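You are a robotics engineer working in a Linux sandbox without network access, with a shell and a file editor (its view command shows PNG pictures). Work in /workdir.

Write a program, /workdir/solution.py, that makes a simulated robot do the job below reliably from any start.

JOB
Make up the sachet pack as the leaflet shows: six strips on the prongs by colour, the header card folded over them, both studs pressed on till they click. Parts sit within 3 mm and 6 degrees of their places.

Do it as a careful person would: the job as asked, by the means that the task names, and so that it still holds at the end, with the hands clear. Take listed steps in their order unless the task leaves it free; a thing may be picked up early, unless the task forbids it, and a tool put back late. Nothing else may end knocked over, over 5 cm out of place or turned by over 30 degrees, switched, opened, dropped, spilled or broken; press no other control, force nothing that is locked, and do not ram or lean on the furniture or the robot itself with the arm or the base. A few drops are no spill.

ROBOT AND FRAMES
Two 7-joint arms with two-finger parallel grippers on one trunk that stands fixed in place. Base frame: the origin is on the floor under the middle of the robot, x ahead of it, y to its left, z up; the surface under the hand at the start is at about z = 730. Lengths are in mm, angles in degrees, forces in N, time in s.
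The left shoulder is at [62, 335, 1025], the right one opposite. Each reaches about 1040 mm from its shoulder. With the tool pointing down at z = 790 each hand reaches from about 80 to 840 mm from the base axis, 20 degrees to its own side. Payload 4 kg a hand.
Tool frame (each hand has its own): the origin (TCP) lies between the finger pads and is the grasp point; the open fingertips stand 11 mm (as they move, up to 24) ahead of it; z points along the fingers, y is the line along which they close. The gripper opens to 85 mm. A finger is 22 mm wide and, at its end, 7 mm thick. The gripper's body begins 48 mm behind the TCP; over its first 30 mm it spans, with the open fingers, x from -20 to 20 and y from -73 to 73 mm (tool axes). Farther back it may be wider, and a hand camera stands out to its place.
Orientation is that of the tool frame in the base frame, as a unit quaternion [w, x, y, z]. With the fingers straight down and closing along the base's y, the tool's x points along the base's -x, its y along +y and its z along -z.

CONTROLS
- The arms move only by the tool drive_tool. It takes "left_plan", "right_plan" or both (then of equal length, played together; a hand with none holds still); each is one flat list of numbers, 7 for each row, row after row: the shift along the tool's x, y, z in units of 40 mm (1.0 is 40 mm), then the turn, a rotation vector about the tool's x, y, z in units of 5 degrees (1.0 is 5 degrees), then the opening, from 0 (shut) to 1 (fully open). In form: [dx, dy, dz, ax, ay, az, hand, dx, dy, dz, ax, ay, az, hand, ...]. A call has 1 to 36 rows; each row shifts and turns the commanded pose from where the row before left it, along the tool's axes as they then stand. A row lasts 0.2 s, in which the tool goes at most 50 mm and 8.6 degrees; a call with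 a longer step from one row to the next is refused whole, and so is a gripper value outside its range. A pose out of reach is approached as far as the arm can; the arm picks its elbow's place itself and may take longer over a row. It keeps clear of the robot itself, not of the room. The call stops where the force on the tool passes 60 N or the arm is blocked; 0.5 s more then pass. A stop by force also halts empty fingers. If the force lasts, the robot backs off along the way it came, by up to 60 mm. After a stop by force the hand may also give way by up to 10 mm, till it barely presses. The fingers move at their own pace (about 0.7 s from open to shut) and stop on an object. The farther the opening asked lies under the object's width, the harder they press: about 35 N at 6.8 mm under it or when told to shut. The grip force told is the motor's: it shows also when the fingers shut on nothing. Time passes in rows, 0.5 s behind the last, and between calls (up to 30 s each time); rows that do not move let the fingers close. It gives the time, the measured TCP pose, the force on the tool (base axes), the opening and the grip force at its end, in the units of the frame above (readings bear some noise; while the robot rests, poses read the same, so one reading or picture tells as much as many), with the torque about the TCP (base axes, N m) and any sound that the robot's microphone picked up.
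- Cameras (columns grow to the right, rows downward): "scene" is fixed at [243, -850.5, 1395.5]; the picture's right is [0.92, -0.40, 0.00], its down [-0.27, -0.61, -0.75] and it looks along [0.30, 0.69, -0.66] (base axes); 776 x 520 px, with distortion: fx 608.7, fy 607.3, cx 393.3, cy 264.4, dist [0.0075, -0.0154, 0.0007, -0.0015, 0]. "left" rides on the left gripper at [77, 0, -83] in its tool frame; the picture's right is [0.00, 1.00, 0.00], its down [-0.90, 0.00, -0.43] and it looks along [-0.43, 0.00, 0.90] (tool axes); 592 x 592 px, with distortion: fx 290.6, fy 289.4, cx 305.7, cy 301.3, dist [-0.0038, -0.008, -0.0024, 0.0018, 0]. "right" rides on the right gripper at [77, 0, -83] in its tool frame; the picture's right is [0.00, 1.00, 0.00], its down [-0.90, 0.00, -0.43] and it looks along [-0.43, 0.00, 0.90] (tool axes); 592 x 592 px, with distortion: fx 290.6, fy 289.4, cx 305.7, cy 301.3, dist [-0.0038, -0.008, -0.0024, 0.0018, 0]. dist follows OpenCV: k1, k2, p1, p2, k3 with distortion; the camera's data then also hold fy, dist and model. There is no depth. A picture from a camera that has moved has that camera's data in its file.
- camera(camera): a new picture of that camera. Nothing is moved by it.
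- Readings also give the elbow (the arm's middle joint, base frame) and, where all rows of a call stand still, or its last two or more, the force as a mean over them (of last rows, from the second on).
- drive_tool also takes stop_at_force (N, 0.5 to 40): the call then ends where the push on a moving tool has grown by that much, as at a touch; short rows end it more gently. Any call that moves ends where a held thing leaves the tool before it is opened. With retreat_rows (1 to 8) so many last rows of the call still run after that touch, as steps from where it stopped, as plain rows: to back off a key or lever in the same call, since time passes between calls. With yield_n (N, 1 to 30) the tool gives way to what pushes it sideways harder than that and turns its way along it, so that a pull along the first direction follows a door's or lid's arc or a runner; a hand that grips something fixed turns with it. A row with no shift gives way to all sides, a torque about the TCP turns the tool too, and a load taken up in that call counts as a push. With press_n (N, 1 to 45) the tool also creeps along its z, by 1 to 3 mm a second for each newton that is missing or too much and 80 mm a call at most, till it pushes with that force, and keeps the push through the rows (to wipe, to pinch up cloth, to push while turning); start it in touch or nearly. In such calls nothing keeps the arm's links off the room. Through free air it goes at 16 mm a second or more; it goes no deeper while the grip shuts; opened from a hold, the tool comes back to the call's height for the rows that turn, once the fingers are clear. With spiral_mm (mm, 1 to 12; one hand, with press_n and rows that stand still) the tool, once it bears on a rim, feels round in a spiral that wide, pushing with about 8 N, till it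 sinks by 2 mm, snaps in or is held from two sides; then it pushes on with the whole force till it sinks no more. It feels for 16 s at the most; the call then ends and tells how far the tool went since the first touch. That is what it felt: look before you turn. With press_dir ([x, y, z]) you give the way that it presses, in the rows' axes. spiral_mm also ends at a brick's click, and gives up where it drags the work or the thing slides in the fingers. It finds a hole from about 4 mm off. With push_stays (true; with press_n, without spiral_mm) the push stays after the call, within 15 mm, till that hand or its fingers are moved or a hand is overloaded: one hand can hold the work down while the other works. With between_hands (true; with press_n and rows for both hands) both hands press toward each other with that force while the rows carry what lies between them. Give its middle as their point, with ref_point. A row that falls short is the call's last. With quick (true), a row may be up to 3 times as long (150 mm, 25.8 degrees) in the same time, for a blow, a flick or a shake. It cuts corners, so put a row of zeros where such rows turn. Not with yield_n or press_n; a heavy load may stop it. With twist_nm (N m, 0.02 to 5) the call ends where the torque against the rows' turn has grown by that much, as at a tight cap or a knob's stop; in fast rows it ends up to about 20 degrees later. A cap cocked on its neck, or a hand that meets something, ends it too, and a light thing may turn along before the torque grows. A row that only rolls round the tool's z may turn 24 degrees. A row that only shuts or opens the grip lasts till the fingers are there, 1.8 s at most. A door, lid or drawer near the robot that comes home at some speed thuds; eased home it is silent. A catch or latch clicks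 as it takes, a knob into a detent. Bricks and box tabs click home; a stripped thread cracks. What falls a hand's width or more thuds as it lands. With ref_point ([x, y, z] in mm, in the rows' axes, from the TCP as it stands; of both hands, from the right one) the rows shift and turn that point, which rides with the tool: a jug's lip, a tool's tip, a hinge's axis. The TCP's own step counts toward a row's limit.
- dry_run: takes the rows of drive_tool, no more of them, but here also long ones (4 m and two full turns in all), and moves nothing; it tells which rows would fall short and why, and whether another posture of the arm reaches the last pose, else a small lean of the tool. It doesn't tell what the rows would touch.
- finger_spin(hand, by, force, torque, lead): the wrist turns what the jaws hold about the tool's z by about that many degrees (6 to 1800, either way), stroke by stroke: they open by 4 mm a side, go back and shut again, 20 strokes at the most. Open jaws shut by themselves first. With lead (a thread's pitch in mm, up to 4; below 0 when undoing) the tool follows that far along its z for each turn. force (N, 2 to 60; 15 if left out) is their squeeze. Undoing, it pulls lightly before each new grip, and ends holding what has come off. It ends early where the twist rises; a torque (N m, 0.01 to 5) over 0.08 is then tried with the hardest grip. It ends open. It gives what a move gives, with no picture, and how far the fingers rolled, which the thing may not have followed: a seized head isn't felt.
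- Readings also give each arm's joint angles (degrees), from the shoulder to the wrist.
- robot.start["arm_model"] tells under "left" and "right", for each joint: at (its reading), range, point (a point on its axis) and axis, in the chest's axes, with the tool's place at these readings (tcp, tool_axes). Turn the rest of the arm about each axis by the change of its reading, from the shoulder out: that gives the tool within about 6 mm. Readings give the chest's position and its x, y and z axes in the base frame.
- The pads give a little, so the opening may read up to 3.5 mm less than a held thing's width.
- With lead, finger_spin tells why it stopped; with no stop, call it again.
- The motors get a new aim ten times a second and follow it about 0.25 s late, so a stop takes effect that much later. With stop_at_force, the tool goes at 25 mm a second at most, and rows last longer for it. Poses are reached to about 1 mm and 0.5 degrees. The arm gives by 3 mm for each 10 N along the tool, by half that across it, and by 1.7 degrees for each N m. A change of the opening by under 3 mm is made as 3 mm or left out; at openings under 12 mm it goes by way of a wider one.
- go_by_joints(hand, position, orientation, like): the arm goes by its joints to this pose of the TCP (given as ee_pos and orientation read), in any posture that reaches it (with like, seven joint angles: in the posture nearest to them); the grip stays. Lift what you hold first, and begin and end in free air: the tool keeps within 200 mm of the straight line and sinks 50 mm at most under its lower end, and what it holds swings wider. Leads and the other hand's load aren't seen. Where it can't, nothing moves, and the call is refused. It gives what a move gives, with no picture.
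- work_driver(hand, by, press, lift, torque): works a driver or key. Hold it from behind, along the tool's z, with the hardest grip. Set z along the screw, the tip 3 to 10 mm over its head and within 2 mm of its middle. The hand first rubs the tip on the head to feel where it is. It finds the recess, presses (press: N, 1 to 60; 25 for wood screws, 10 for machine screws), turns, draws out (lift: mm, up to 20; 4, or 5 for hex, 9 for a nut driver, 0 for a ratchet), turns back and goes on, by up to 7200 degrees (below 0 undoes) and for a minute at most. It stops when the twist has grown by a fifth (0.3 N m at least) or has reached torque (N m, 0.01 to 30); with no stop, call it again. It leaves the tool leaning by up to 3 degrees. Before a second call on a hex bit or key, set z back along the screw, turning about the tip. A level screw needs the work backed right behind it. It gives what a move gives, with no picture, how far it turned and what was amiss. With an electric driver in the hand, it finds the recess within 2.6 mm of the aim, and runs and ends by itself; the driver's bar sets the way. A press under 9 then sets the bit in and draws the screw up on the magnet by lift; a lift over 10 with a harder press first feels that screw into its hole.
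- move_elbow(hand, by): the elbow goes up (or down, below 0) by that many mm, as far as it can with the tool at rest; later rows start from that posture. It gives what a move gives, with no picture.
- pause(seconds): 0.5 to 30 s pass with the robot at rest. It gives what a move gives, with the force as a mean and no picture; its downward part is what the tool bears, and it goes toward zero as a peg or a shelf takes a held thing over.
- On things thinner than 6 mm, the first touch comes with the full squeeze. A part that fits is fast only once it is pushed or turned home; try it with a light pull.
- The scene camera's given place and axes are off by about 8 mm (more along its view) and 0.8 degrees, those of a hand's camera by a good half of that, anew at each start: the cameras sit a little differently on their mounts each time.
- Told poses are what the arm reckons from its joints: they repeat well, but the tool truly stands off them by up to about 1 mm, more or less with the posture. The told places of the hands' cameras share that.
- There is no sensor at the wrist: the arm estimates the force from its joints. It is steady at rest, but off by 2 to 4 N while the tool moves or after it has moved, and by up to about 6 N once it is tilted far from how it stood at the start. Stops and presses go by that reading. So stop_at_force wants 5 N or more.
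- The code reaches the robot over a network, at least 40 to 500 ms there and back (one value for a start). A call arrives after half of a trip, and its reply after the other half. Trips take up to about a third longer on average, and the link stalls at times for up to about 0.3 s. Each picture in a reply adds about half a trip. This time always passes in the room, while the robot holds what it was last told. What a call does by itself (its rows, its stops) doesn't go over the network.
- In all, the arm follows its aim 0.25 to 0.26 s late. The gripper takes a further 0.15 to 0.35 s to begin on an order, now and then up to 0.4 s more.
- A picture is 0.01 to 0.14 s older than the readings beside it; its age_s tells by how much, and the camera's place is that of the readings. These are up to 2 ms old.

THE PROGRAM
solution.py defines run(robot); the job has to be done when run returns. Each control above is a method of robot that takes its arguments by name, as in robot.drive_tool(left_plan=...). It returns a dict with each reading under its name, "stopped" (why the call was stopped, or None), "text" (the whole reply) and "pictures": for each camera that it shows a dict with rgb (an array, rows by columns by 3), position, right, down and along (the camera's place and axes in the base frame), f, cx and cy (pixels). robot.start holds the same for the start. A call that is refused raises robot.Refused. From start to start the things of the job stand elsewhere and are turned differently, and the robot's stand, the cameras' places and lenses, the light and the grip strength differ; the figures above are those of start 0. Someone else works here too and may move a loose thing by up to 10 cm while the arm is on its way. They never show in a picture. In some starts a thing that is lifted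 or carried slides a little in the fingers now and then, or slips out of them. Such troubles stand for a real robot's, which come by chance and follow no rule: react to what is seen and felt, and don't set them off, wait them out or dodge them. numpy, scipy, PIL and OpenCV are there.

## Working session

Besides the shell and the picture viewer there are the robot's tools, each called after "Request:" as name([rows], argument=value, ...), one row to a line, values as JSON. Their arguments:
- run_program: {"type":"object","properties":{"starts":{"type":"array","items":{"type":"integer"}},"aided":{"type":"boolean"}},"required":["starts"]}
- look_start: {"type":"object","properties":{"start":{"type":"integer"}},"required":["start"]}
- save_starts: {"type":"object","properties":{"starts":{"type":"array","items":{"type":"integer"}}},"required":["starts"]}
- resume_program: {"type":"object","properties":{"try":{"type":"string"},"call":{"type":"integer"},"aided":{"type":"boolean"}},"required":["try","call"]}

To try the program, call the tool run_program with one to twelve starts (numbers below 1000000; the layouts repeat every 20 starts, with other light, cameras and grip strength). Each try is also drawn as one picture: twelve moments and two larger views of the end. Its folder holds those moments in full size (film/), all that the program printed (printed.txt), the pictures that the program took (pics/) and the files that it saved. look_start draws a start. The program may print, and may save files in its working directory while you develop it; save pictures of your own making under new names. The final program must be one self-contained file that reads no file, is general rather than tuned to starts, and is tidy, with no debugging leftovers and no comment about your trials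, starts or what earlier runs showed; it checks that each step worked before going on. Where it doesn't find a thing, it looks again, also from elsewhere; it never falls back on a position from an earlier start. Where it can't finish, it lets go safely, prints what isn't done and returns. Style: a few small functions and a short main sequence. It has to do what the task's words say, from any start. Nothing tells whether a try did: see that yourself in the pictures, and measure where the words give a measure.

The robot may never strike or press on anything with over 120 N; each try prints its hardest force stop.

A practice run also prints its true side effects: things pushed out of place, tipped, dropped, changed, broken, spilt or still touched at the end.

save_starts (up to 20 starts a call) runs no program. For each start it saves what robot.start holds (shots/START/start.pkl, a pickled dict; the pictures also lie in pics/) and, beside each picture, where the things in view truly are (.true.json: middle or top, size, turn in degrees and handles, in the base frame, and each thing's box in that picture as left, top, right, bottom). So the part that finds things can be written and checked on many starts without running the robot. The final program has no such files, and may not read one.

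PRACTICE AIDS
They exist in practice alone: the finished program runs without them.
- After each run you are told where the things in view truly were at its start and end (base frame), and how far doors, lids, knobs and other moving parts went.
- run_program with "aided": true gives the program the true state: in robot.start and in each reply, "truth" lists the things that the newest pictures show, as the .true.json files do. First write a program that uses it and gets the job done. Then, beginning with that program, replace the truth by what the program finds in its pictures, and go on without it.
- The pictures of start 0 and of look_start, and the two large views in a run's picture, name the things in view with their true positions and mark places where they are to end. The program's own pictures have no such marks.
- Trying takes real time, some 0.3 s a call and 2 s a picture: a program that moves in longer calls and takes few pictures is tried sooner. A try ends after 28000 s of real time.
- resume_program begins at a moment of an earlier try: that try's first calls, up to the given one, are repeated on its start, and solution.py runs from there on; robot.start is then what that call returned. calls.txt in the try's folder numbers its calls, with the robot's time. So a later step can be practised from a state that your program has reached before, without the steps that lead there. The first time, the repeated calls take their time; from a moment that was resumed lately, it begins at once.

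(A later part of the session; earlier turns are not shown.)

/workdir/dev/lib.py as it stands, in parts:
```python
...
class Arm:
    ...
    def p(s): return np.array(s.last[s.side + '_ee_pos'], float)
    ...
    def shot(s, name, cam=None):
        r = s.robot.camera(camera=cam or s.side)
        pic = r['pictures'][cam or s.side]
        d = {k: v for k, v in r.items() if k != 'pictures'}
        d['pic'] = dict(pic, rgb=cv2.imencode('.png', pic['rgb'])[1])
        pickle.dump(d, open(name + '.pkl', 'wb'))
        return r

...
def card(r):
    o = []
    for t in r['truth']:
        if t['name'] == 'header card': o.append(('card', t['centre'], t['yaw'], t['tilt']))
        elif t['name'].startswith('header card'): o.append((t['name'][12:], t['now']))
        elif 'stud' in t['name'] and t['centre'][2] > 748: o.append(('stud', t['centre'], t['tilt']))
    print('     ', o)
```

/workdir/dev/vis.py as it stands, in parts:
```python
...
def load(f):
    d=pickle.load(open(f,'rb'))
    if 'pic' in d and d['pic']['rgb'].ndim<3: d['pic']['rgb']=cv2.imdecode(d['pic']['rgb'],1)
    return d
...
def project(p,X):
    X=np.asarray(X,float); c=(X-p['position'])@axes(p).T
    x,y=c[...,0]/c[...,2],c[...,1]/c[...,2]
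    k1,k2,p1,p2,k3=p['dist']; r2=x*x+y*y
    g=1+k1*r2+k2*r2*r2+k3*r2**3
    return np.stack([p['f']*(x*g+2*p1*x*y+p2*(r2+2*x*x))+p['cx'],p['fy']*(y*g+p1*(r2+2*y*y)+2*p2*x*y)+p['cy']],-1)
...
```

```bash
cd /workdir && cat dev/mont.py && cat dev/e7.py && cat dev/kin.py
```

```text
from vis import load
import sys, pickle, numpy as np, cv2
# usage: mont.py out scale cols files...
out, sc, cols = sys.argv[1], float(sys.argv[2]), int(sys.argv[3])
ims=[]
for f in sys.argv[4:]:
    crop=None
    if ':' in f:
        f,c=f.split(':'); crop=list(map(int,c.split(',')))
    im = load(f)['pic']['rgb'][:,:,::-1] if f.endswith('pkl') else cv2.imread(f)
    if crop: im=im[crop[1]:crop[3],crop[0]:crop[2]]
    im=cv2.resize(np.ascontiguousarray(im),None,fx=sc,fy=sc,interpolation=cv2.INTER_CUBIC if sc>1 else cv2.INTER_AREA)
    cv2.putText(im,f.split('/')[-1][:-4],(5,20),0,0.6,(0,255,255),2)
    ims.append(im)
H=max(i.shape[0] for i in ims); W=max(i.shape[1] for i in ims)
ims=[np.pad(i,((0,H-i.shape[0]),(0,W-i.shape[1]),(0,0))) for i in ims]
while len(ims)%cols: ims.append(np.zeros_like(ims[0]))
cv2.imwrite(out,np.vstack([np.hstack(ims[i:i+cols]) for i in range(0,len(ims),cols)]))
def run(robot):
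    a = Arm(robot, 'right'); l = Arm(robot, 'left')
    l.grip = 0
    cx, cy = 526, -280
    Q = l.R; D = orient()
    for i in range(2):
        l.play(l.rows([(l.p + [1.5, 0, 0], Q)], step=0.7), press_n=8, push_stays=True, press_dir=list(Q.T @ [0, 0, -1])); l.say('drag'); card(l.shot('d%d' % i))
    a.last = l.last
    for k, (s, py) in enumerate([((552, -434), -26), ((554, -124), 26)]):
        a.go([*s, 830], D, grip=32); a.shot('p%d' % k)
        a.go([*s, 775], D, step=15); a.go([*s, 767.5], D, step=4); a.shot('q%d' % k)
        a.hand(0); a.say('grip')
        a.go([*s, 830], D, step=20); card(a.shot('r%d' % k))
        a.go([cx + 4, cy + py, 820], D, step=25); a.say('over'); card(a.shot('s%d' % k))
        a.go([cx + 4, cy + py, 808], D, step=5); a.say('over'); card(a.shot('t%d' % k))
        for j in range(6):
            a.go([cx + 4, cy + py, a.p[2] - 3], D, step=1.5); a.say('down'); card(a.last) if a.last.get('truth') else 0
            if a.f[2] > 28: break
        card(a.shot('u%d' % k))
        a.hand(26); a.go(a.p + [0, 0, 30], D, step=10); card(a.shot('v%d' % k))
        if k == 0:
            l.last = a.last
            l.go(l.p + [0, 5, 10], Q, step=4); l.go(l.p + [-20, 80, 80], Q); l.go([400, 200, 1000], D)
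            a.last = l.last; card(a.shot('w'))
    a.go([cx + 20, cy, 830], D, grip=85); card(a.shot('end'))
import pickle, numpy as np
from scipy.spatial.transform import Rotation as Rot
from scipy.optimize import least_squares
from lib import orient
S=pickle.load(open('/workdir/shots/0/start.pkl','rb'))
def fk(side,q):
    m=S['arm_model'][side]
    R=np.eye(3); t=np.zeros(3); pts=[]
    for i in range(7):
        a=np.array(m['axis'][i]); p=np.array(m['point'][i])
        pts.append(R@p+t+[0,0,1024.8])
        Ri=Rot.from_rotvec(a/np.linalg.norm(a)*(q[i]-m['at'][i]),degrees=True).as_matrix()
        t=R@(p-Ri@p)+t; R=R@Ri
    return R@m['tcp']+t+[0,0,1024.8], R@np.array(m['tool_axes']).T, pts
def ik(side,p,R,q0,w=0.01):
    rg=np.array(S['arm_model'][side]['range'])
    def f(q):
        P,Q,_=fk(side,q)
        return np.r_[P-p,5*Rot.from_matrix(Q@R.T).as_rotvec(degrees=True),w*(q-q0)]
    r=least_squares(f,np.clip(q0,rg[:,0]+.1,rg[:,1]-.1),bounds=(rg[:,0],rg[:,1]))
    return r.x,np.linalg.norm(r.fun[:6])
if __name__=='__main__':
    for s in range(20):
        d=pickle.load(open(f'/workdir/shots/{s}/start.pkl','rb'))
        print(s,d['left_joint angles'],d['left_elbow'],d['right_elbow'])
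    q0=np.array(S['left_joint angles'])
    for c in [(526,-280),(476,-330),(476,-180)]:
      for roll in (-30,-45):
        for yaw in (0,-20):
          for dx,z in ((65,760),(0,790)):
            q,e=ik('left',[c[0]+dx,c[1]+55,z],orient(yaw,0,roll),q0)
            print(c,roll,yaw,dx,q.round(0),round(e,1),fk('left',q)[2][3].round(0))
```

```bash
cd /workdir && for s in 3 9 12 4; do echo == $s; grep -E "^(grip|high|above|done|SLID|\[)" runs/012_start$s/printed.txt | cut -c1-150 | head -34; done
```

```text
== 3
[67.2, 18.4, 73.9, 96.3, -18.1, 78.7, -170.5]
[-35.7, 21.2, -66.1, 93.1, 19.7, 78.6, 147.0] 20.6
grip rel [-13.7  -2.   20.5] at [450.0, -107.0, 754.0] -91.0 0 op 30.0 11.1 [] None
high rel [-13.9  -0.5  20. ] at [388.0, -206.0, 895.0] -91.0 1 op 30.0 11.7 [] None
above rel [-13.8  -1.   20. ] at [460.0, -203.0, 784.0] -90.0 1 op 30.0 12.0 [] None
done rel [35.8 23.6 82.5] at [460.0, -206.0, 757.0] -90.0 0 op 85.3 0.1 [] None
[-17.9, 43.7, -49.1, 102.1, 40.6, 53.4, 131.2]
grip rel [-13.6  -0.7  20.1] at [450.0, -424.0, 754.0] -90.0 0 op 30.0 12.2 [] None
high rel [-14.2  -0.8  20.1] at [387.0, -257.0, 894.0] -90.0 1 op 30.0 11.5 [] None
above rel [-13.3  -1.7  19.4] at [459.0, -257.0, 785.0] -90.0 0 op 30.0 11.7 [] None
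done rel [ 37.  -28.2  82.4] at [459.0, -258.0, 757.0] -90.0 0 op 84.8 0.1 [] None
[-17.7, 43.7, -48.6, 101.8, 39.9, 53.5, 131.3]
grip rel [-14.5  -1.8  20.4] at [450.0, -39.0, 754.0] -91.0 0 op 30.0 12.0 [] None
high rel [-13.4  -1.3  20. ] at [388.0, -205.0, 895.0] -90.0 0 op 30.0 12.1 [] None
above rel [-14.4  -1.7  20. ] at [461.0, -206.0, 785.0] -90.0 0 op 30.0 12.1 [] None
done rel [35.6 23.7 79. ] at [460.0, -206.0, 761.0] -90.0 0 op 85.3 0.0 [] None
[-17.4, 43.0, -47.8, 102.2, 39.3, 52.8, 132.5]
grip rel [-14.5  -0.4  20. ] at [450.0, -491.0, 754.0] -90.0 0 op 30.0 14.6 [] None
high rel [-15.7  -0.6  19.9] at [390.0, -257.0, 896.0] -90.0 1 op 30.0 14.4 [] None
above rel [-15.2  -0.9  19.3] at [461.0, -257.0, 785.0] -90.0 1 op 30.0 15.4 [] None
done rel [ 34.4 -28.   78.5] at [462.0, -258.0, 761.0] -90.0 0 op 84.8 0.0 [] None
[-19.0, 44.7, -51.2, 101.9, 42.1, 54.6, 130.0]
grip rel [-14.   -1.3  20.8] at [450.0, 29.0, 754.0] -91.0 1 op 30.0 11.8 [] None
high rel [-14.2  -0.6  20.5] at [388.0, -204.0, 895.0] -90.0 0 op 30.0 11.7 [] None
above rel [-13.2  -1.3  20.7] at [461.0, -205.0, 784.0] -90.0 1 op 30.0 12.0 [] None
done rel [36.7 25.2 74.9] at [459.0, -205.0, 765.0] -91.0 0 op 84.8 0.1 [] None
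[-18.2, 44.2, -50.2, 101.9, 41.5, 54.4, 130.3]
grip rel [-14.4  -1.5  19.6] at [450.0, -357.0, 754.0] -89.0 0 op 30.0 11.9 [] None
high rel [-15.1  -1.2  19.8] at [389.0, -257.0, 896.0] -90.0 0 op 30.0 11.5 [] None
above rel [-14.6  -0.7  19.3] at [462.0, -256.0, 785.0] -90.0 1 op 30.0 11.7 [] None
done rel [ 34.3 -28.6  75. ] at [461.0, -258.0, 765.0] -90.0 0 op 84.8 0.1 [] None
[-18.5, 44.0, -50.0, 102.0, 40.8, 53.9, 131.3]
[-43.1, 58.5, -59.8, 117.6, 38.7, 28.8, 146.1]
[7.0, 74.5, -53.2, 78.7, 12.4, 16.1, 151.7]
== 9
[134.2, -37.0, 84.7, 96.2, 37.0, 88.4, 127.7]
[-35.5, 21.5, -66.3, 93.0, 20.1, 78.9, 146.9] 11.4
grip rel [-14.   -0.1  20.5] at [450.0, -105.0, 754.0] -90.0 0 op 30.0 12.2 [] None
high rel [-14.2   0.3  21. ] at [388.0, -204.0, 894.0] -90.0 1 op 30.0 12.4 [] None
above rel [-13.8  -0.5  20.3] at [460.0, -204.0, 783.0] -90.0 1 op 30.0 11.8 [] None
done rel [35.9 25.9 82.3] at [460.0, -204.0, 757.0] -90.0 0 op 84.8 0.0 [] None
[-18.6, 43.8, -49.5, 102.3, 40.6, 53.1, 131.4]
grip rel [-14.2   0.2  20.9] at [450.0, -423.0, 754.0] -90.0 0 op 30.0 12.4 [] None
high rel [-14.8   0.7  21.4] at [388.0, -256.0, 894.0] -90.0 0 op 30.0 12.4 [] None
above rel [-14.2  -0.3  20.4] at [461.0, -256.0, 784.0] -90.0 1 op 30.0 12.6 [] None
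done rel [ 35.6 -26.6  82.4] at [460.0, -256.0, 757.0] -90.0 0 op 85.3 0.0 [] None
[-17.9, 43.6, -48.9, 102.2, 40.2, 53.2, 131.6]
grip rel [-14.    0.4  20.1] at [450.0, -37.0, 754.0] -90.0 0 op 30.0 11.9 [] None
high rel [-14.2  -0.1  20.7] at [388.0, -204.0, 895.0] -90.0 0 op 30.0 11.0 [] None
above rel [-13.5   0.3  20.5] at [460.0, -204.0, 784.0] -90.0 1 op 30.0 11.8 [] None
done rel [35.2 26.3 78.7] at [460.0, -204.0, 761.0] -90.0 0 op 85.3 0.1 [] None
[-17.2, 43.3, -48.0, 101.9, 39.6, 53.5, 131.9]
grip rel [-14.3   0.1  19.4] at [450.0, -491.0, 754.0] -90.0 0 op 30.0 12.1 [] None
high rel [-13.9   0.4  19.4] at [387.0, -256.0, 896.0] -90.0 0 op 30.0 11.0 [] None
above rel [-13.9   0.3  19. ] at [460.0, -254.0, 785.0] -90.0 0 op 30.0 11.5 [] None
done rel [ 33.3 -27.   78. ] at [461.0, -257.0, 761.0] -90.0 0 op 84.8 0.0 [] None
[-18.7, 44.6, -50.9, 102.2, 42.2, 54.5, 129.6]
grip rel [-13.8   0.4  20.5] at [450.0, 31.0, 754.0] -90.0 0 op 30.0 12.5 [] None
high rel [-13.8   0.8  20.7] at [388.0, -204.0, 894.0] -90.0 1 op 30.0 12.8 [] None
above rel [-13.5  -0.   20. ] at [460.0, -203.0, 785.0] -90.0 0 op 30.0 12.1 [] None
done rel [36.2 26.7 75.1] at [460.0, -204.0, 765.0] -90.0 0 op 85.3 0.0 [] None
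[-18.6, 44.2, -50.2, 101.9, 41.3, 54.2, 130.6]
grip rel [-14.5  -0.6  19.9] at [450.0, -355.0, 754.0] -90.0 0 op 30.0 12.7 [] None
high rel [-14.5   0.2  20. ] at [389.0, -256.0, 895.0] -90.0 0 op 30.0 12.5 [] None
above rel [-14.4  -0.4  19.9] at [460.0, -256.0, 785.0] -90.0 0 op 30.0 12.3 [] None
done rel [ 34.6 -27.4  74.7] at [461.0, -257.0, 765.0] -90.0 0 op 84.8 0.1 [] None
[-18.4, 43.9, -49.8, 102.3, 41.1, 53.6, 130.7]
[-43.0, 58.6, -59.9, 117.5, 38.6, 29.2, 146.2]
[6.5, 75.5, -55.3, 78.2, 19.4, 17.2, 145.8]
== 12
[61.9, 15.1, 63.9, 96.1, -13.7, 77.2, -175.9]
[-35.7, 21.7, -66.7, 92.9, 20.3, 79.0, 146.4] 21.1
grip rel [-13.9   0.1  19.8] at [449.0, -204.0, 754.0] -90.0 0 op 30.0 7.2 [] None
high rel [-13.9   0.6  19.7] at [388.0, -304.0, 896.0] -89.0 0 op 30.0 7.4 [] None
above rel [-14.2   0.   19.6] at [461.0, -305.0, 784.0] -90.0 0 op 30.0 6.8 [] None
done rel [35.7 25.8 82.7] at [460.0, -304.0, 757.0] -90.0 0 op 85.2 0.0 [] None
[-34.7, 46.4, -56.2, 103.6, 45.8, 56.6, 139.1]
grip rel [-13.8  -0.5  20.4] at [450.0, -524.0, 754.0] -90.0 0 op 30.0 7.0 [] None
high rel [-13.3   0.2  20.3] at [386.0, -355.0, 894.0] -90.0 1 op 30.0 6.9 [] None
above rel [-13.9  -0.2  19.8] at [460.0, -356.0, 784.0] -90.0 0 op 30.0 7.6 [] None
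done rel [ 35.7 -27.2  83.1] at [460.0, -356.0, 757.0] -90.0 0 op 84.7 0.0 [] None
[-35.1, 46.9, -57.3, 103.6, 46.7, 57.3, 138.2]
grip rel [-13.5   0.4  20.7] at [450.0, -137.0, 754.0] -90.0 0 op 30.0 8.0 [] None
high rel [-13.1   0.5  20.6] at [386.0, -304.0, 894.0] -90.0 0 op 30.0 7.3 [] None
above rel [-12.9   0.1  20.7] at [460.0, -304.0, 783.0] -90.0 0 op 30.0 7.2 [] None
done rel [36.8 26.4 78.8] at [459.0, -304.0, 761.0] -90.0 0 op 85.2 0.0 [] None
[-35.4, 46.6, -57.3, 104.0, 46.9, 56.7, 138.2]
grip rel [-13.6  -0.4  19.9] at [450.0, -591.0, 754.0] -90.0 0 op 30.0 8.8 [] None
high rel [-14.2   0.4  19.8] at [387.0, -356.0, 896.0] -90.0 2 op 30.0 8.7 [] None
above rel [-13.7   0.6  20.1] at [461.0, -355.0, 785.0] -90.0 2 op 30.0 8.7 [] None
done rel [ 35.5 -26.6  78.2] at [460.0, -356.0, 761.0] -90.0 0 op 85.2 0.0 [] None
[-38.2, 50.7, -64.2, 104.2, 52.6, 61.0, 133.2]
grip rel [-14.    0.2  20.3] at [450.0, -69.0, 754.0] -90.0 0 op 30.0 6.7 [] None
high rel [-13.9  -0.3  20.3] at [388.0, -304.0, 896.0] -89.0 1 op 30.0 7.3 [] None
above rel [-13.9   0.4  20.4] at [461.0, -304.0, 784.0] -90.0 0 op 30.0 7.1 [] None
done rel [35.6 25.4 75.1] at [460.0, -304.0, 765.0] -89.0 0 op 85.2 0.1 [] None
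[-38.0, 51.0, -64.6, 104.0, 52.9, 61.8, 132.4]
grip rel [-13.9   0.   19.9] at [450.0, -455.0, 754.0] -90.0 0 op 30.0 9.8 [] None
high rel [-14.1   0.   20.3] at [388.0, -356.0, 895.0] -90.0 0 op 30.0 9.3 [] None
above rel [-14.4   0.3  20.6] at [461.0, -355.0, 783.0] -90.0 0 op 30.0 9.6 [] None
done rel [ 35.9 -26.7  75. ] at [460.0, -356.0, 765.0] -90.0 0 op 85.2 0.1 [] None
[-37.7, 49.9, -63.1, 104.1, 51.7, 60.3, 133.9]
[-60.4, 68.8, -71.5, 113.3, 48.0, 46.5, 149.8]
[21.9, 75.7, -45.4, 62.3, -0.9, 21.2, 155.4]
== 4
[-37.9, 24.1, -71.8, 92.9, 23.0, 80.1, 143.5]
[-36.0, 21.7, -66.8, 93.0, 20.2, 78.9, 146.5] 4.4
grip rel [-15.    0.3  20.3] at [450.0, -55.0, 754.0] -90.0 0 op 30.0 10.3 [] None
high rel [-14.8   0.   20.1] at [389.0, -154.0, 895.0] -90.0 0 op 30.0 11.1 [] None
above rel [-15.2  -0.3  20.4] at [461.0, -155.0, 784.0] -90.0 0 op 30.0 10.6 [] None
done rel [34.4 26.  83. ] at [461.0, -154.0, 757.0] -90.0 0 op 84.8 0.0 [] None
[-10.8, 44.6, -48.4, 99.4, 40.2, 54.8, 125.9]
grip rel [-13.9   0.1  20.1] at [450.0, -373.0, 754.0] -90.0 0 op 30.0 8.5 [] None
high rel [-14.1   0.6  19.5] at [387.0, -206.0, 896.0] -90.0 0 op 30.0 8.7 [] None
above rel [-13.8   0.4  20. ] at [461.0, -205.0, 784.0] -90.0 1 op 30.0 8.0 [] None
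done rel [ 37.4 -26.6  82.8] at [459.0, -206.0, 757.0] -90.0 0 op 85.1 0.0 [] None
[-10.3, 44.7, -48.1, 99.2, 40.3, 55.0, 126.0]
grip rel [-14.2  -0.2  20.2] at [450.0, 13.0, 754.0] -90.0 0 op 30.0 9.8 [] None
high rel [-14.3   0.3  20.5] at [388.0, -154.0, 895.0] -90.0 1 op 30.0 10.0 [] None
above rel [-14.8  -0.3  19.7] at [462.0, -154.0, 785.0] -90.0 0 op 30.0 9.3 [] None
done rel [36.  24.5 80. ] at [460.0, -155.0, 761.0] -90.0 0 op 85.1 0.1 [] None
[-10.4, 44.0, -47.2, 99.5, 38.9, 54.0, 127.2]
grip rel [-13.6  -0.6  20.1] at [450.0, -442.0, 754.0] -90.0 0 op 30.0 9.7 [] None
high rel [-13.4  -0.3  19.4] at [386.0, -206.0, 895.0] -90.0 0 op 30.0 9.7 [] None
above rel [-13.4  -0.5  19.3] at [460.0, -206.0, 785.0] -90.0 0 op 30.0 9.9 [] None
done rel [ 35.4 -27.   78.4] at [460.0, -207.0, 761.0] -90.0 0 op 84.8 0.1 [] None
[-10.2, 44.5, -47.3, 99.0, 39.0, 54.6, 127.3]
grip rel [-13.7   0.4  19.8] at [450.0, 81.0, 754.0] -90.0 0 op 30.0 8.4 [] None
high rel [-14.4   0.1  20.2] at [388.0, -154.0, 894.0] -90.0 1 op 30.0 8.8 [] None
above rel [-13.7   0.4  20.1] at [460.0, -154.0, 784.0] -90.0 0 op 30.0 9.5 [] None
done rel [35.5 26.5 75.1] at [460.0, -154.0, 765.0] -90.0 0 op 84.8 0.1 [] None
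[-10.2, 44.0, -46.8, 99.4, 38.7, 54.0, 127.5]
grip rel [-14.1  -0.   20. ] at [450.0, -305.0, 754.0] -90.0 0 op 30.0 9.3 [] None
high rel [-14.1  -0.3  20.1] at [389.0, -206.0, 895.0] -90.0 1 op 30.0 9.3 [] None
above rel [-14.5  -0.5  19.7] at [461.0, -206.0, 785.0] -90.0 0 op 30.0 8.9 [] None
done rel [ 36.2 -27.1  74.7] at [460.0, -207.0, 765.0] -90.0 0 op 85.1 0.1 [] None
[-9.4, 44.5, -46.8, 98.6, 39.1, 55.1, 126.9]
[-34.7, 57.1, -57.1, 117.9, 38.1, 23.8, 140.9]
[0.9, 73.3, -53.8, 84.4, 11.2, 16.0, 155.0]
```

```bash
cd /workdir && R=runs/012_start3; PYTHONPATH=dev python dev/mont.py v/a.png 0.8 4 $R/survey.pkl $R/cal0.pkl $R/cal1.pkl $R/cal4.pkl $R/over0.pkl $R/near0.pkl $R/grip0.pkl $R/high0.pkl $R/above0.pkl $R/down0.pkl $R/done0.pkl $R/done5.pkl
```

```text
Traceback (most recent call last):
  File "/workdir/dev/mont.py", line 1, in <module>
    from vis import load
  File "/workdir/dev/vis.py", line 1, in <module>
    import pickle, numpy as np, cv2
ModuleNotFoundError: No module named 'cv2'
```

View /workdir/v/a.png

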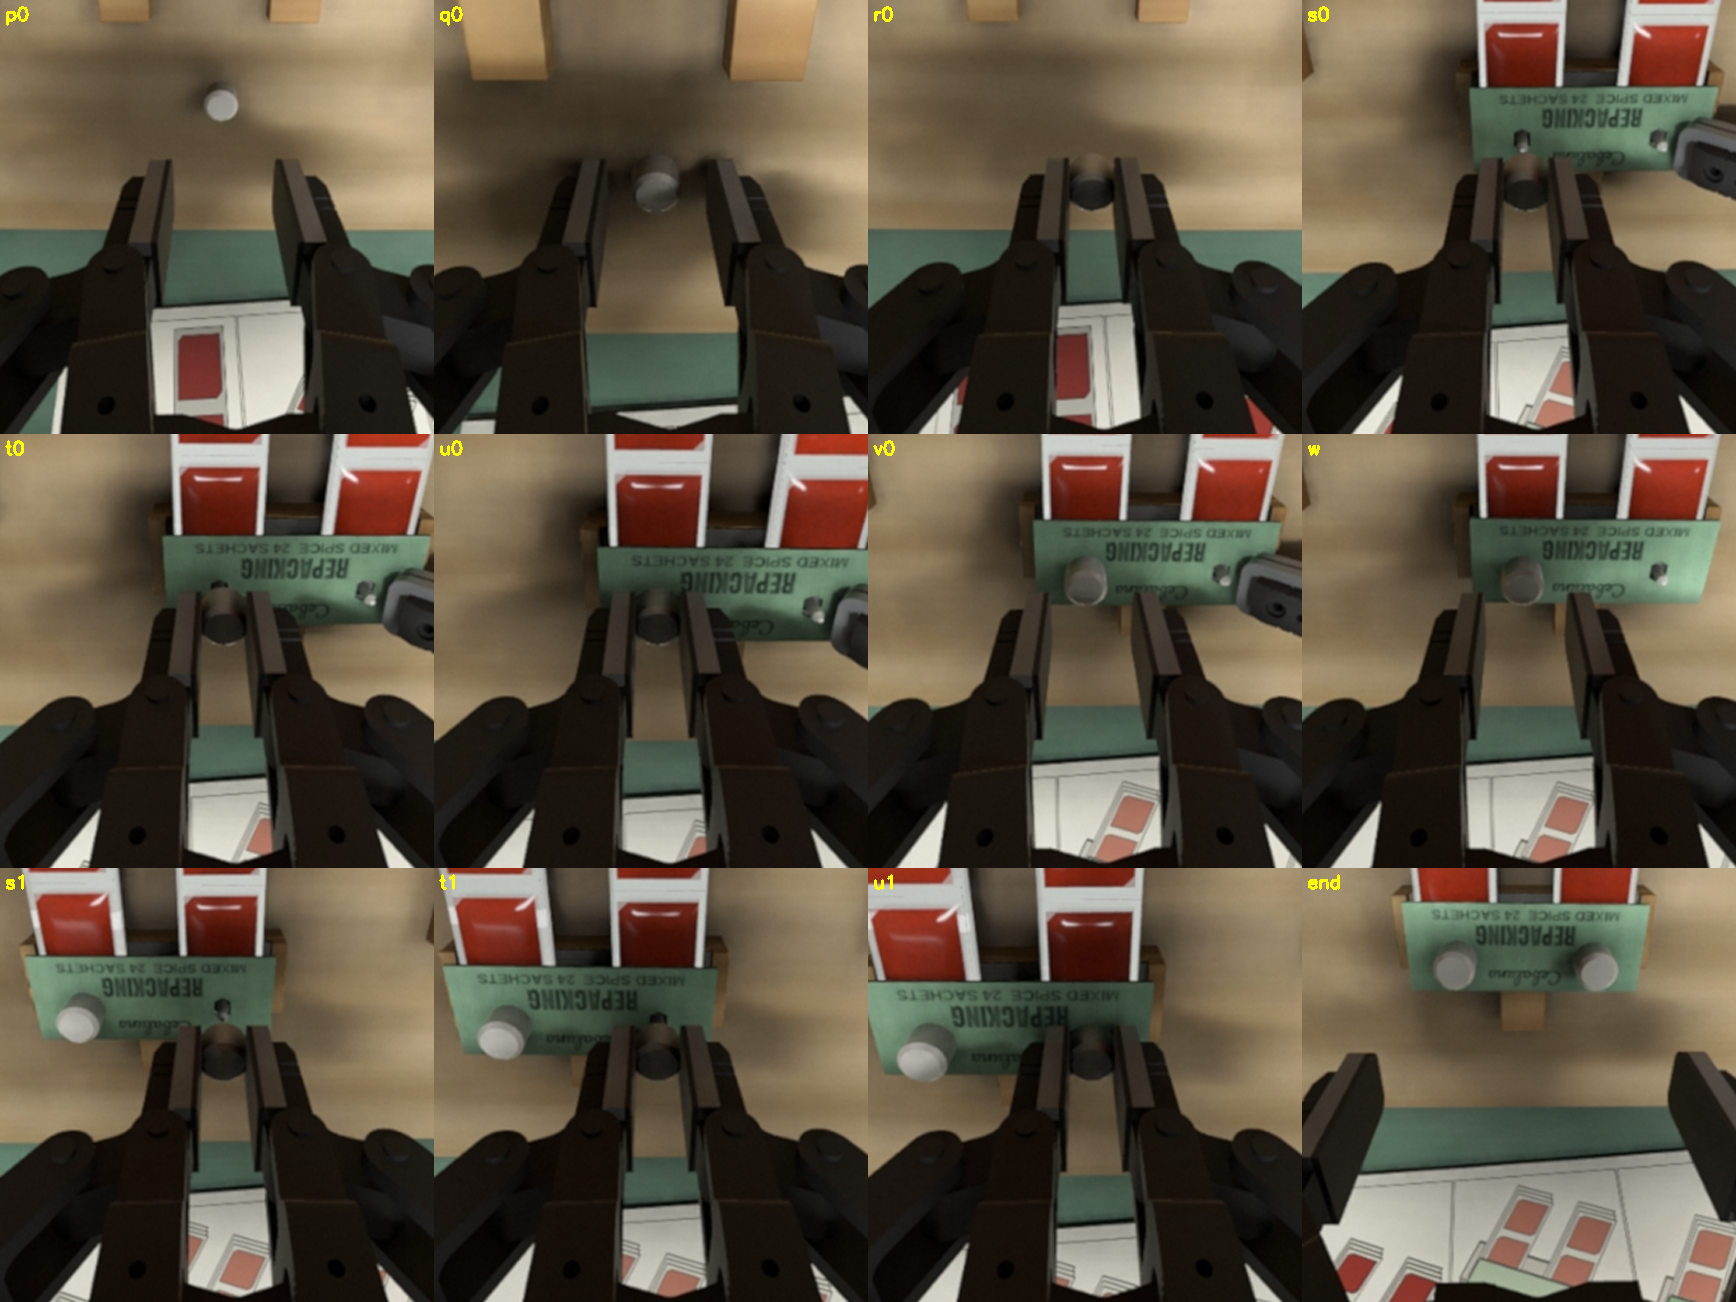

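```bash
cd /workdir && echo $PYTHONPATH; R=runs/012_start3; python dev/mont.py v/a.png 0.8 4 $R/survey.pkl $R/cal0.pkl $R/cal1.pkl $R/cal4.pkl $R/over0.pkl $R/near0.pkl $R/grip0.pkl $R/high0.pkl $R/above0.pkl $R/down0.pkl $R/done0.pkl $R/done5.pkl
```

```text
(no output)
```

View /workdir/v/a.png

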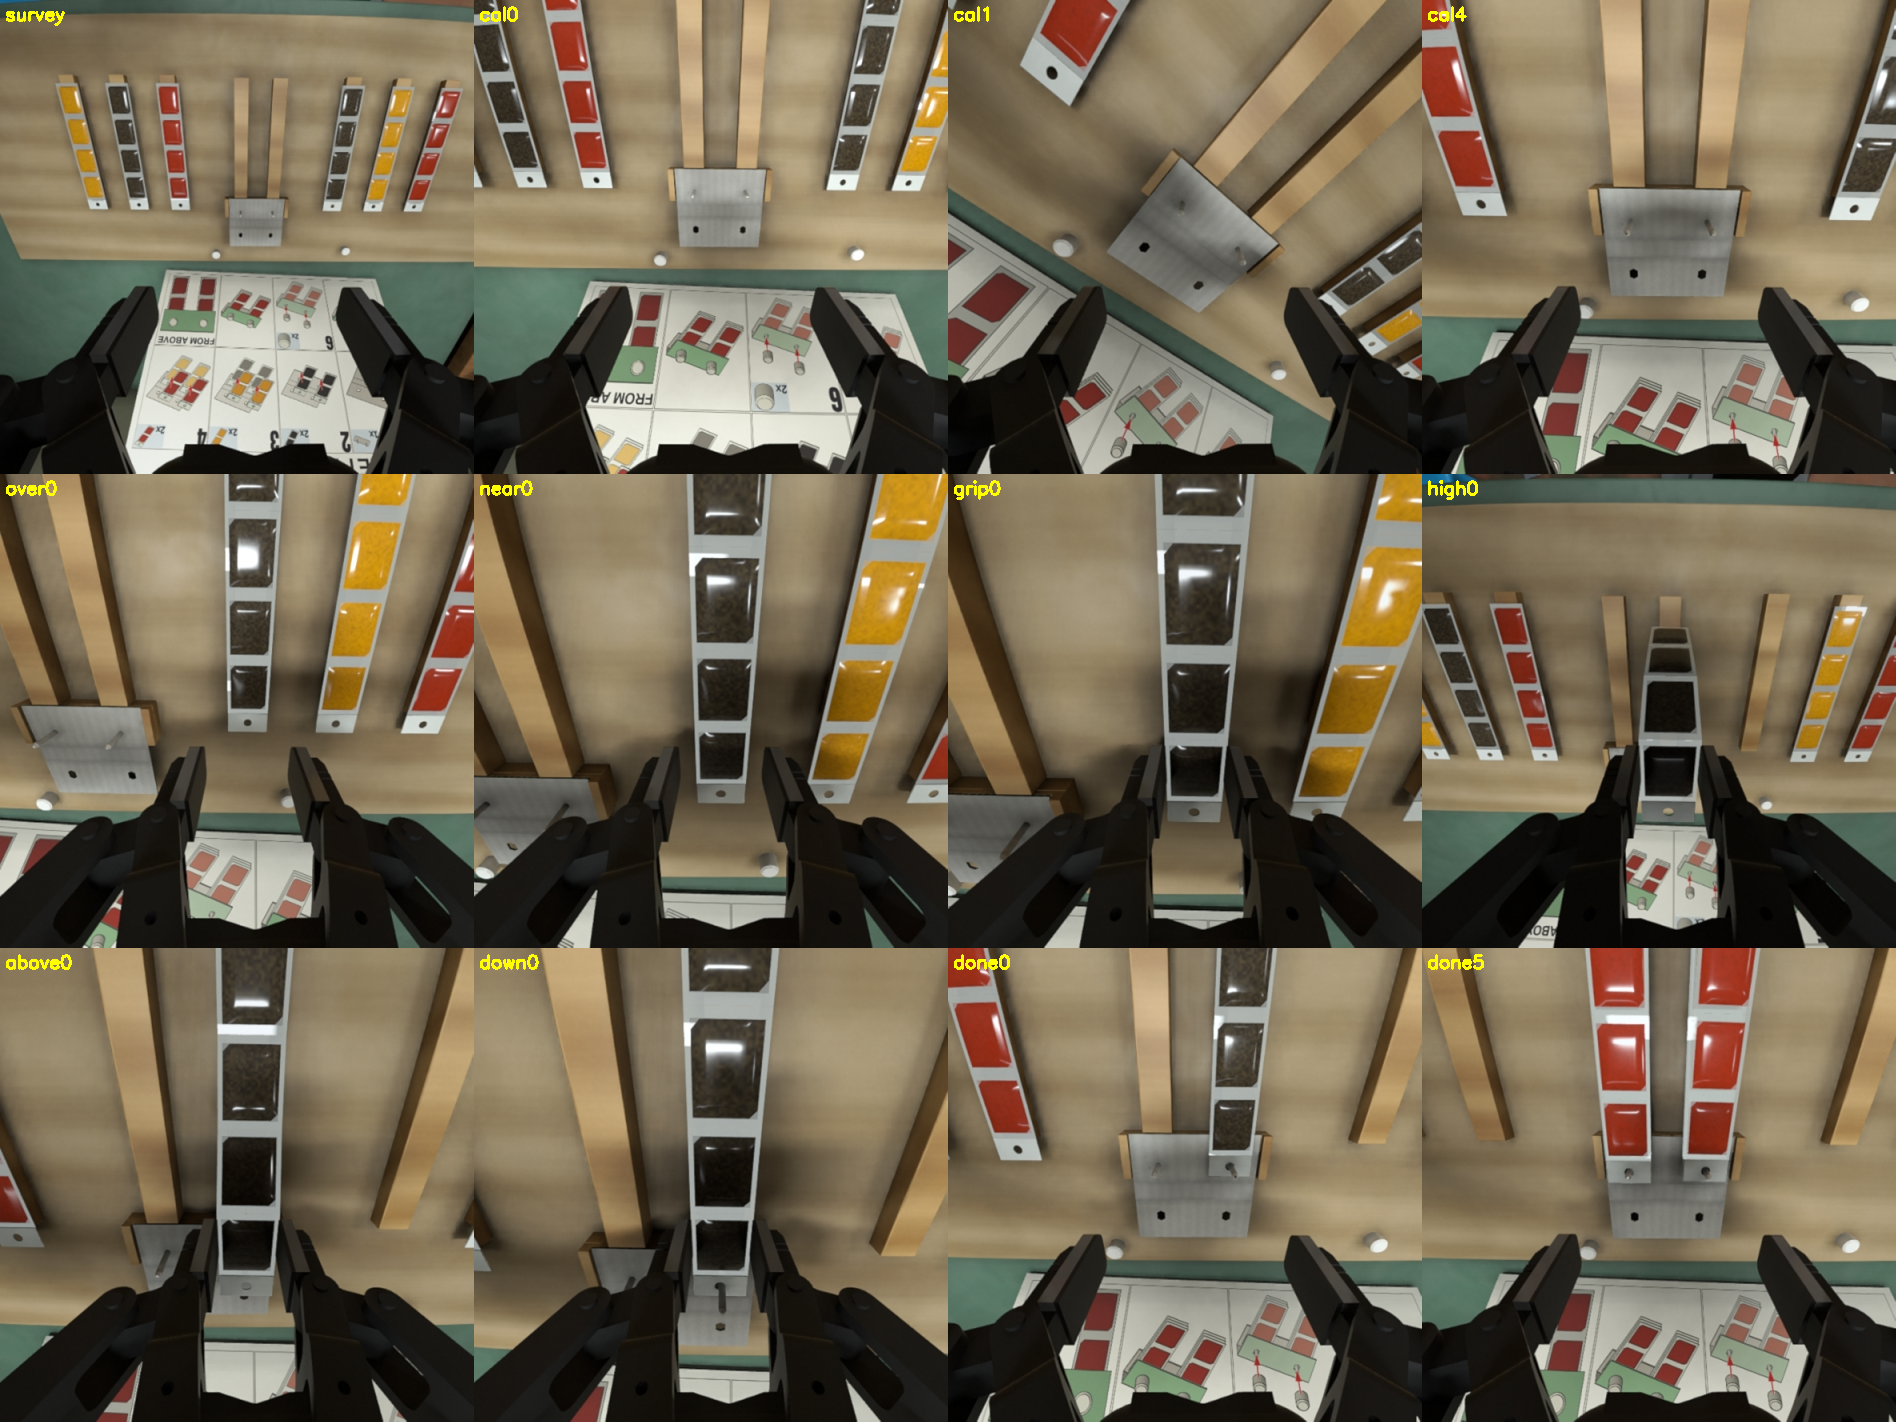

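```bash
cd /workdir && cat > dev/col.py <<'E'
from vis import *
import json
np.set_printoptions(precision=2,suppress=True,linewidth=200)
def feat(p,X):
    uv=project(p,np.array(X,float)); im=cv2.GaussianBlur(p['rgb'].astype(np.float32),(0,0),0.7)
    ok=(uv[:,0]>0)&(uv[:,0]<591)&(uv[:,1]>0)&(uv[:,1]<340)
    if ok.sum()==0: return np.full(3,np.nan)
    v=cv2.remap(im,uv[ok,0][None].astype(np.float32),uv[ok,1][None].astype(np.float32),1)[0]
    l=np.log(v+8); return np.median(np.c_[l.mean(1),l[:,0]-l[:,1],l[:,2]-l[:,1]],0)
def patch(x,y,z,rx,ry): return [(x+i,y+j,z) for i in np.linspace(-rx,rx,9) for j in np.linspace(-ry,ry,9)]
for s in range(20):
    d=pickle.load(open(f'shots/{s}/start.pkl','rb')); p=d['pictures']['right']
    import glob
    T=json.load(open(glob.glob(f'shots/{s}/pics/*scene*.true.json')[0]))
    T=T['things'] if isinstance(T,dict) else T
    cx,cy,_=[t for t in T if t['name']=='header card'][0]['centre']
    b=feat(p,patch(cx-60,cy,740,150,100))
    o=[feat(p,patch(cx+20,cy,755,20,15))-b]
    for sy in (125,-261,-125): o.append(feat(p,patch(cx-66,cy+sy,756,10,5))-b)
    print(s,b,*o)
E
python dev/col.py; ls shots/0/pics; python - <<'E'
import json,glob
T=json.load(open(glob.glob('/workdir/shots/7/pics/*scene*.true.json')[0]))
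print(type(T)); 
for t in (T['things'] if isinstance(T,dict) else T)[:20]: print({k:v for k,v in t.items() if k!='box'})
E
```

```text
0 [ 4.94  0.12 -0.23] [-0.14 -0.11  0.19] [-0.69 -0.    0.03] [-0.34  0.21 -1.35] [-0.61  0.9  -0.17]
1 [ 4.85  0.14 -0.31] [ 0.11 -0.11  0.2 ] [-0.74 -0.01  0.04] [-0.34  0.18 -0.98] [-0.69  0.87 -0.15]
2 [ 5.06  0.11 -0.22] [ 0.28 -0.11  0.19] [-0.5  -0.05  0.13] [-0.23  0.13 -0.36] [0.04 0.2  0.18]
3 [ 4.93  0.11 -0.23] [ 0.24 -0.12  0.2 ] [-0.1  -0.11  0.21] [-0.08  0.17 -0.84] [-0.17  0.56  0.11]
4 [ 4.97  0.09 -0.21] [-0.05 -0.1   0.17] [-0.41 -0.06  0.12] [-0.22  0.16 -0.61] [-0.43  0.5   0.09]
5 [ 5.03  0.18 -0.28] [-0.07 -0.09  0.16] [-0.7   0.01  0.  ] [-0.26  0.2  -1.15] [-0.64  0.86 -0.14]
6 [ 4.89  0.09 -0.23] [ 0.06 -0.12  0.2 ] [-0.81 -0.02  0.04] [-0.25  0.2  -1.18] [-0.57  0.89 -0.16]
7 [ 5.05  0.15 -0.24] [ 0.09 -0.11  0.19] [-0.73 -0.01  0.03] [-0.55  0.23 -1.48] [-0.7   0.92 -0.2 ]
000_left.json
000_left.png
000_left.true.json
000_right.json
000_right.png
000_right.true.json
000_scene.json
000_scene.png
000_scene.true.json
<class 'dict'>
{'name': 'pepper strip', 'centre': [450.0, -105.0, 754.0], 'size': [30.0, 56.0, 4.0], 'yaw': -90.0, 'tilt': 0, 'foot_top_z': [752.0, 756.0]}
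{'name': 'pepper strip', 'centre': [450.0, -423.0, 754.0], 'size': [30.0, 56.0, 4.0], 'yaw': -90.0, 'tilt': 0, 'foot_top_z': [752.0, 756.0]}
{'name': 'turmeric strip', 'centre': [450.0, -37.0, 754.0], 'size': [30.0, 56.0, 4.0], 'yaw': -90.0, 'tilt': 0, 'foot_top_z': [752.0, 756.0]}
{'name': 'turmeric strip', 'centre': [450.0, -491.0, 754.0], 'size': [30.0, 56.0, 4.0], 'yaw': -90.0, 'tilt': 0, 'foot_top_z': [752.0, 756.0]}
{'name': 'chilli strip', 'centre': [450.0, 31.0, 754.0], 'size': [30.0, 56.0, 4.0], 'yaw': -90.0, 'tilt': 0, 'foot_top_z': [752.0, 756.0]}
{'name': 'chilli strip', 'centre': [450.0, -355.0, 754.0], 'size': [30.0, 56.0, 4.0], 'yaw': -90.0, 'tilt': 0, 'foot_top_z': [752.0, 756.0]}
{'name': 'fastener stud', 'centre': [548.0, -73.0, 746.0], 'size': [15.0, 15.0, 12.0], 'yaw': 135.0, 'tilt': 0, 'foot_top_z': [740.0, 752.0]}
{'name': 'fastener stud', 'centre': [513.0, -366.0, 746.0], 'size': [15.0, 15.0, 12.0], 'yaw': -81.0, 'tilt': 0, 'foot_top_z': [740.0, 752.0]}
{'name': 'header card', 'centre': [476.0, -230.0, 764.0], 'size': [90.0, 36.0, 26.0], 'yaw': -90.0, 'tilt': 0, 'foot_top_z': [751.0, 777.0]}
{'name': 'header card spine', 'centre': [501.0, -230.0, 755.0], 'moves': 'turns', 'axis': [0.0, -1.0, 0.0], 'pivot': [494.0, -230.0, 755.0], 'now': -0.0, 'shut_open': [90.0, 0.0]}
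{'name': 'header card front', 'centre': [526.0, -230.0, 755.0], 'handles': [[536.0, -230.0, 755.0]], 'moves': 'turns', 'axis': [0.0, -1.0, 0.0], 'pivot': [508.0, -230.0, 755.0], 'now': -0.0, 'shut_open': [90.0, 0.0]}
{'name': 'second sachet of the first chilli strip', 'centre': [402.0, 31.0, 754.0], 'moves': 'turns', 'axis': [0.0, -1.0, 0.0], 'pivot': [422.0, 31.0, 754.0], 'now': 0.0, 'shut_open': [-60.0, 60.0]}
{'name': 'second sachet of the other chilli strip', 'centre': [402.0, -355.0, 754.0], 'moves': 'turns', 'axis': [0.0, -1.0, 0.0], 'pivot': [422.0, -355.0, 754.0], 'now': 0.0, 'shut_open': [-60.0, 60.0]}
{'name': 'sachet pack work board', 'centre': [405.0, -230.0, 744.0], 'size': [900.0, 360.0, 28.0], 'yaw': -90.0, 'tilt': 0, 'foot_top_z': [730.0, 758.0]}
{'name': 'second sachet of the first turmeric strip', 'centre': [402.0, -37.0, 754.0], 'moves': 'turns', 'axis': [0.0, -1.0, 0.0], 'pivot': [422.0, -37.0, 754.0], 'now': 0.0, 'shut_open': [-60.0, 60.0]}
{'name': 'third sachet of the other chilli strip', 'centre': [362.0, -355.0, 754.0], 'moves': 'turns', 'axis': [0.0, -1.0, 0.0], 'pivot': [382.0, -355.0, 754.0], 'now': -0.0, 'shut_open': [-60.0, 60.0]}Traceback (most recent call last):
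  File "/workdir/dev/col.py", line 16, in <module>
    cx,cy,_=[t for t in T if t['name']=='header card'][0]['centre']
            ~~~~~~~~~~~~~~~~~~~~~~~~~~~~~~~~~~~~~~~~~~^^^
IndexError: list index out of range
```

```bash
cd /workdir && python dev/mont.py v/a.png 0.62 5 $(for s in $(seq 0 19); do ls shots/$s/pics/*right*.png; done)
```

```text
(no output)
```

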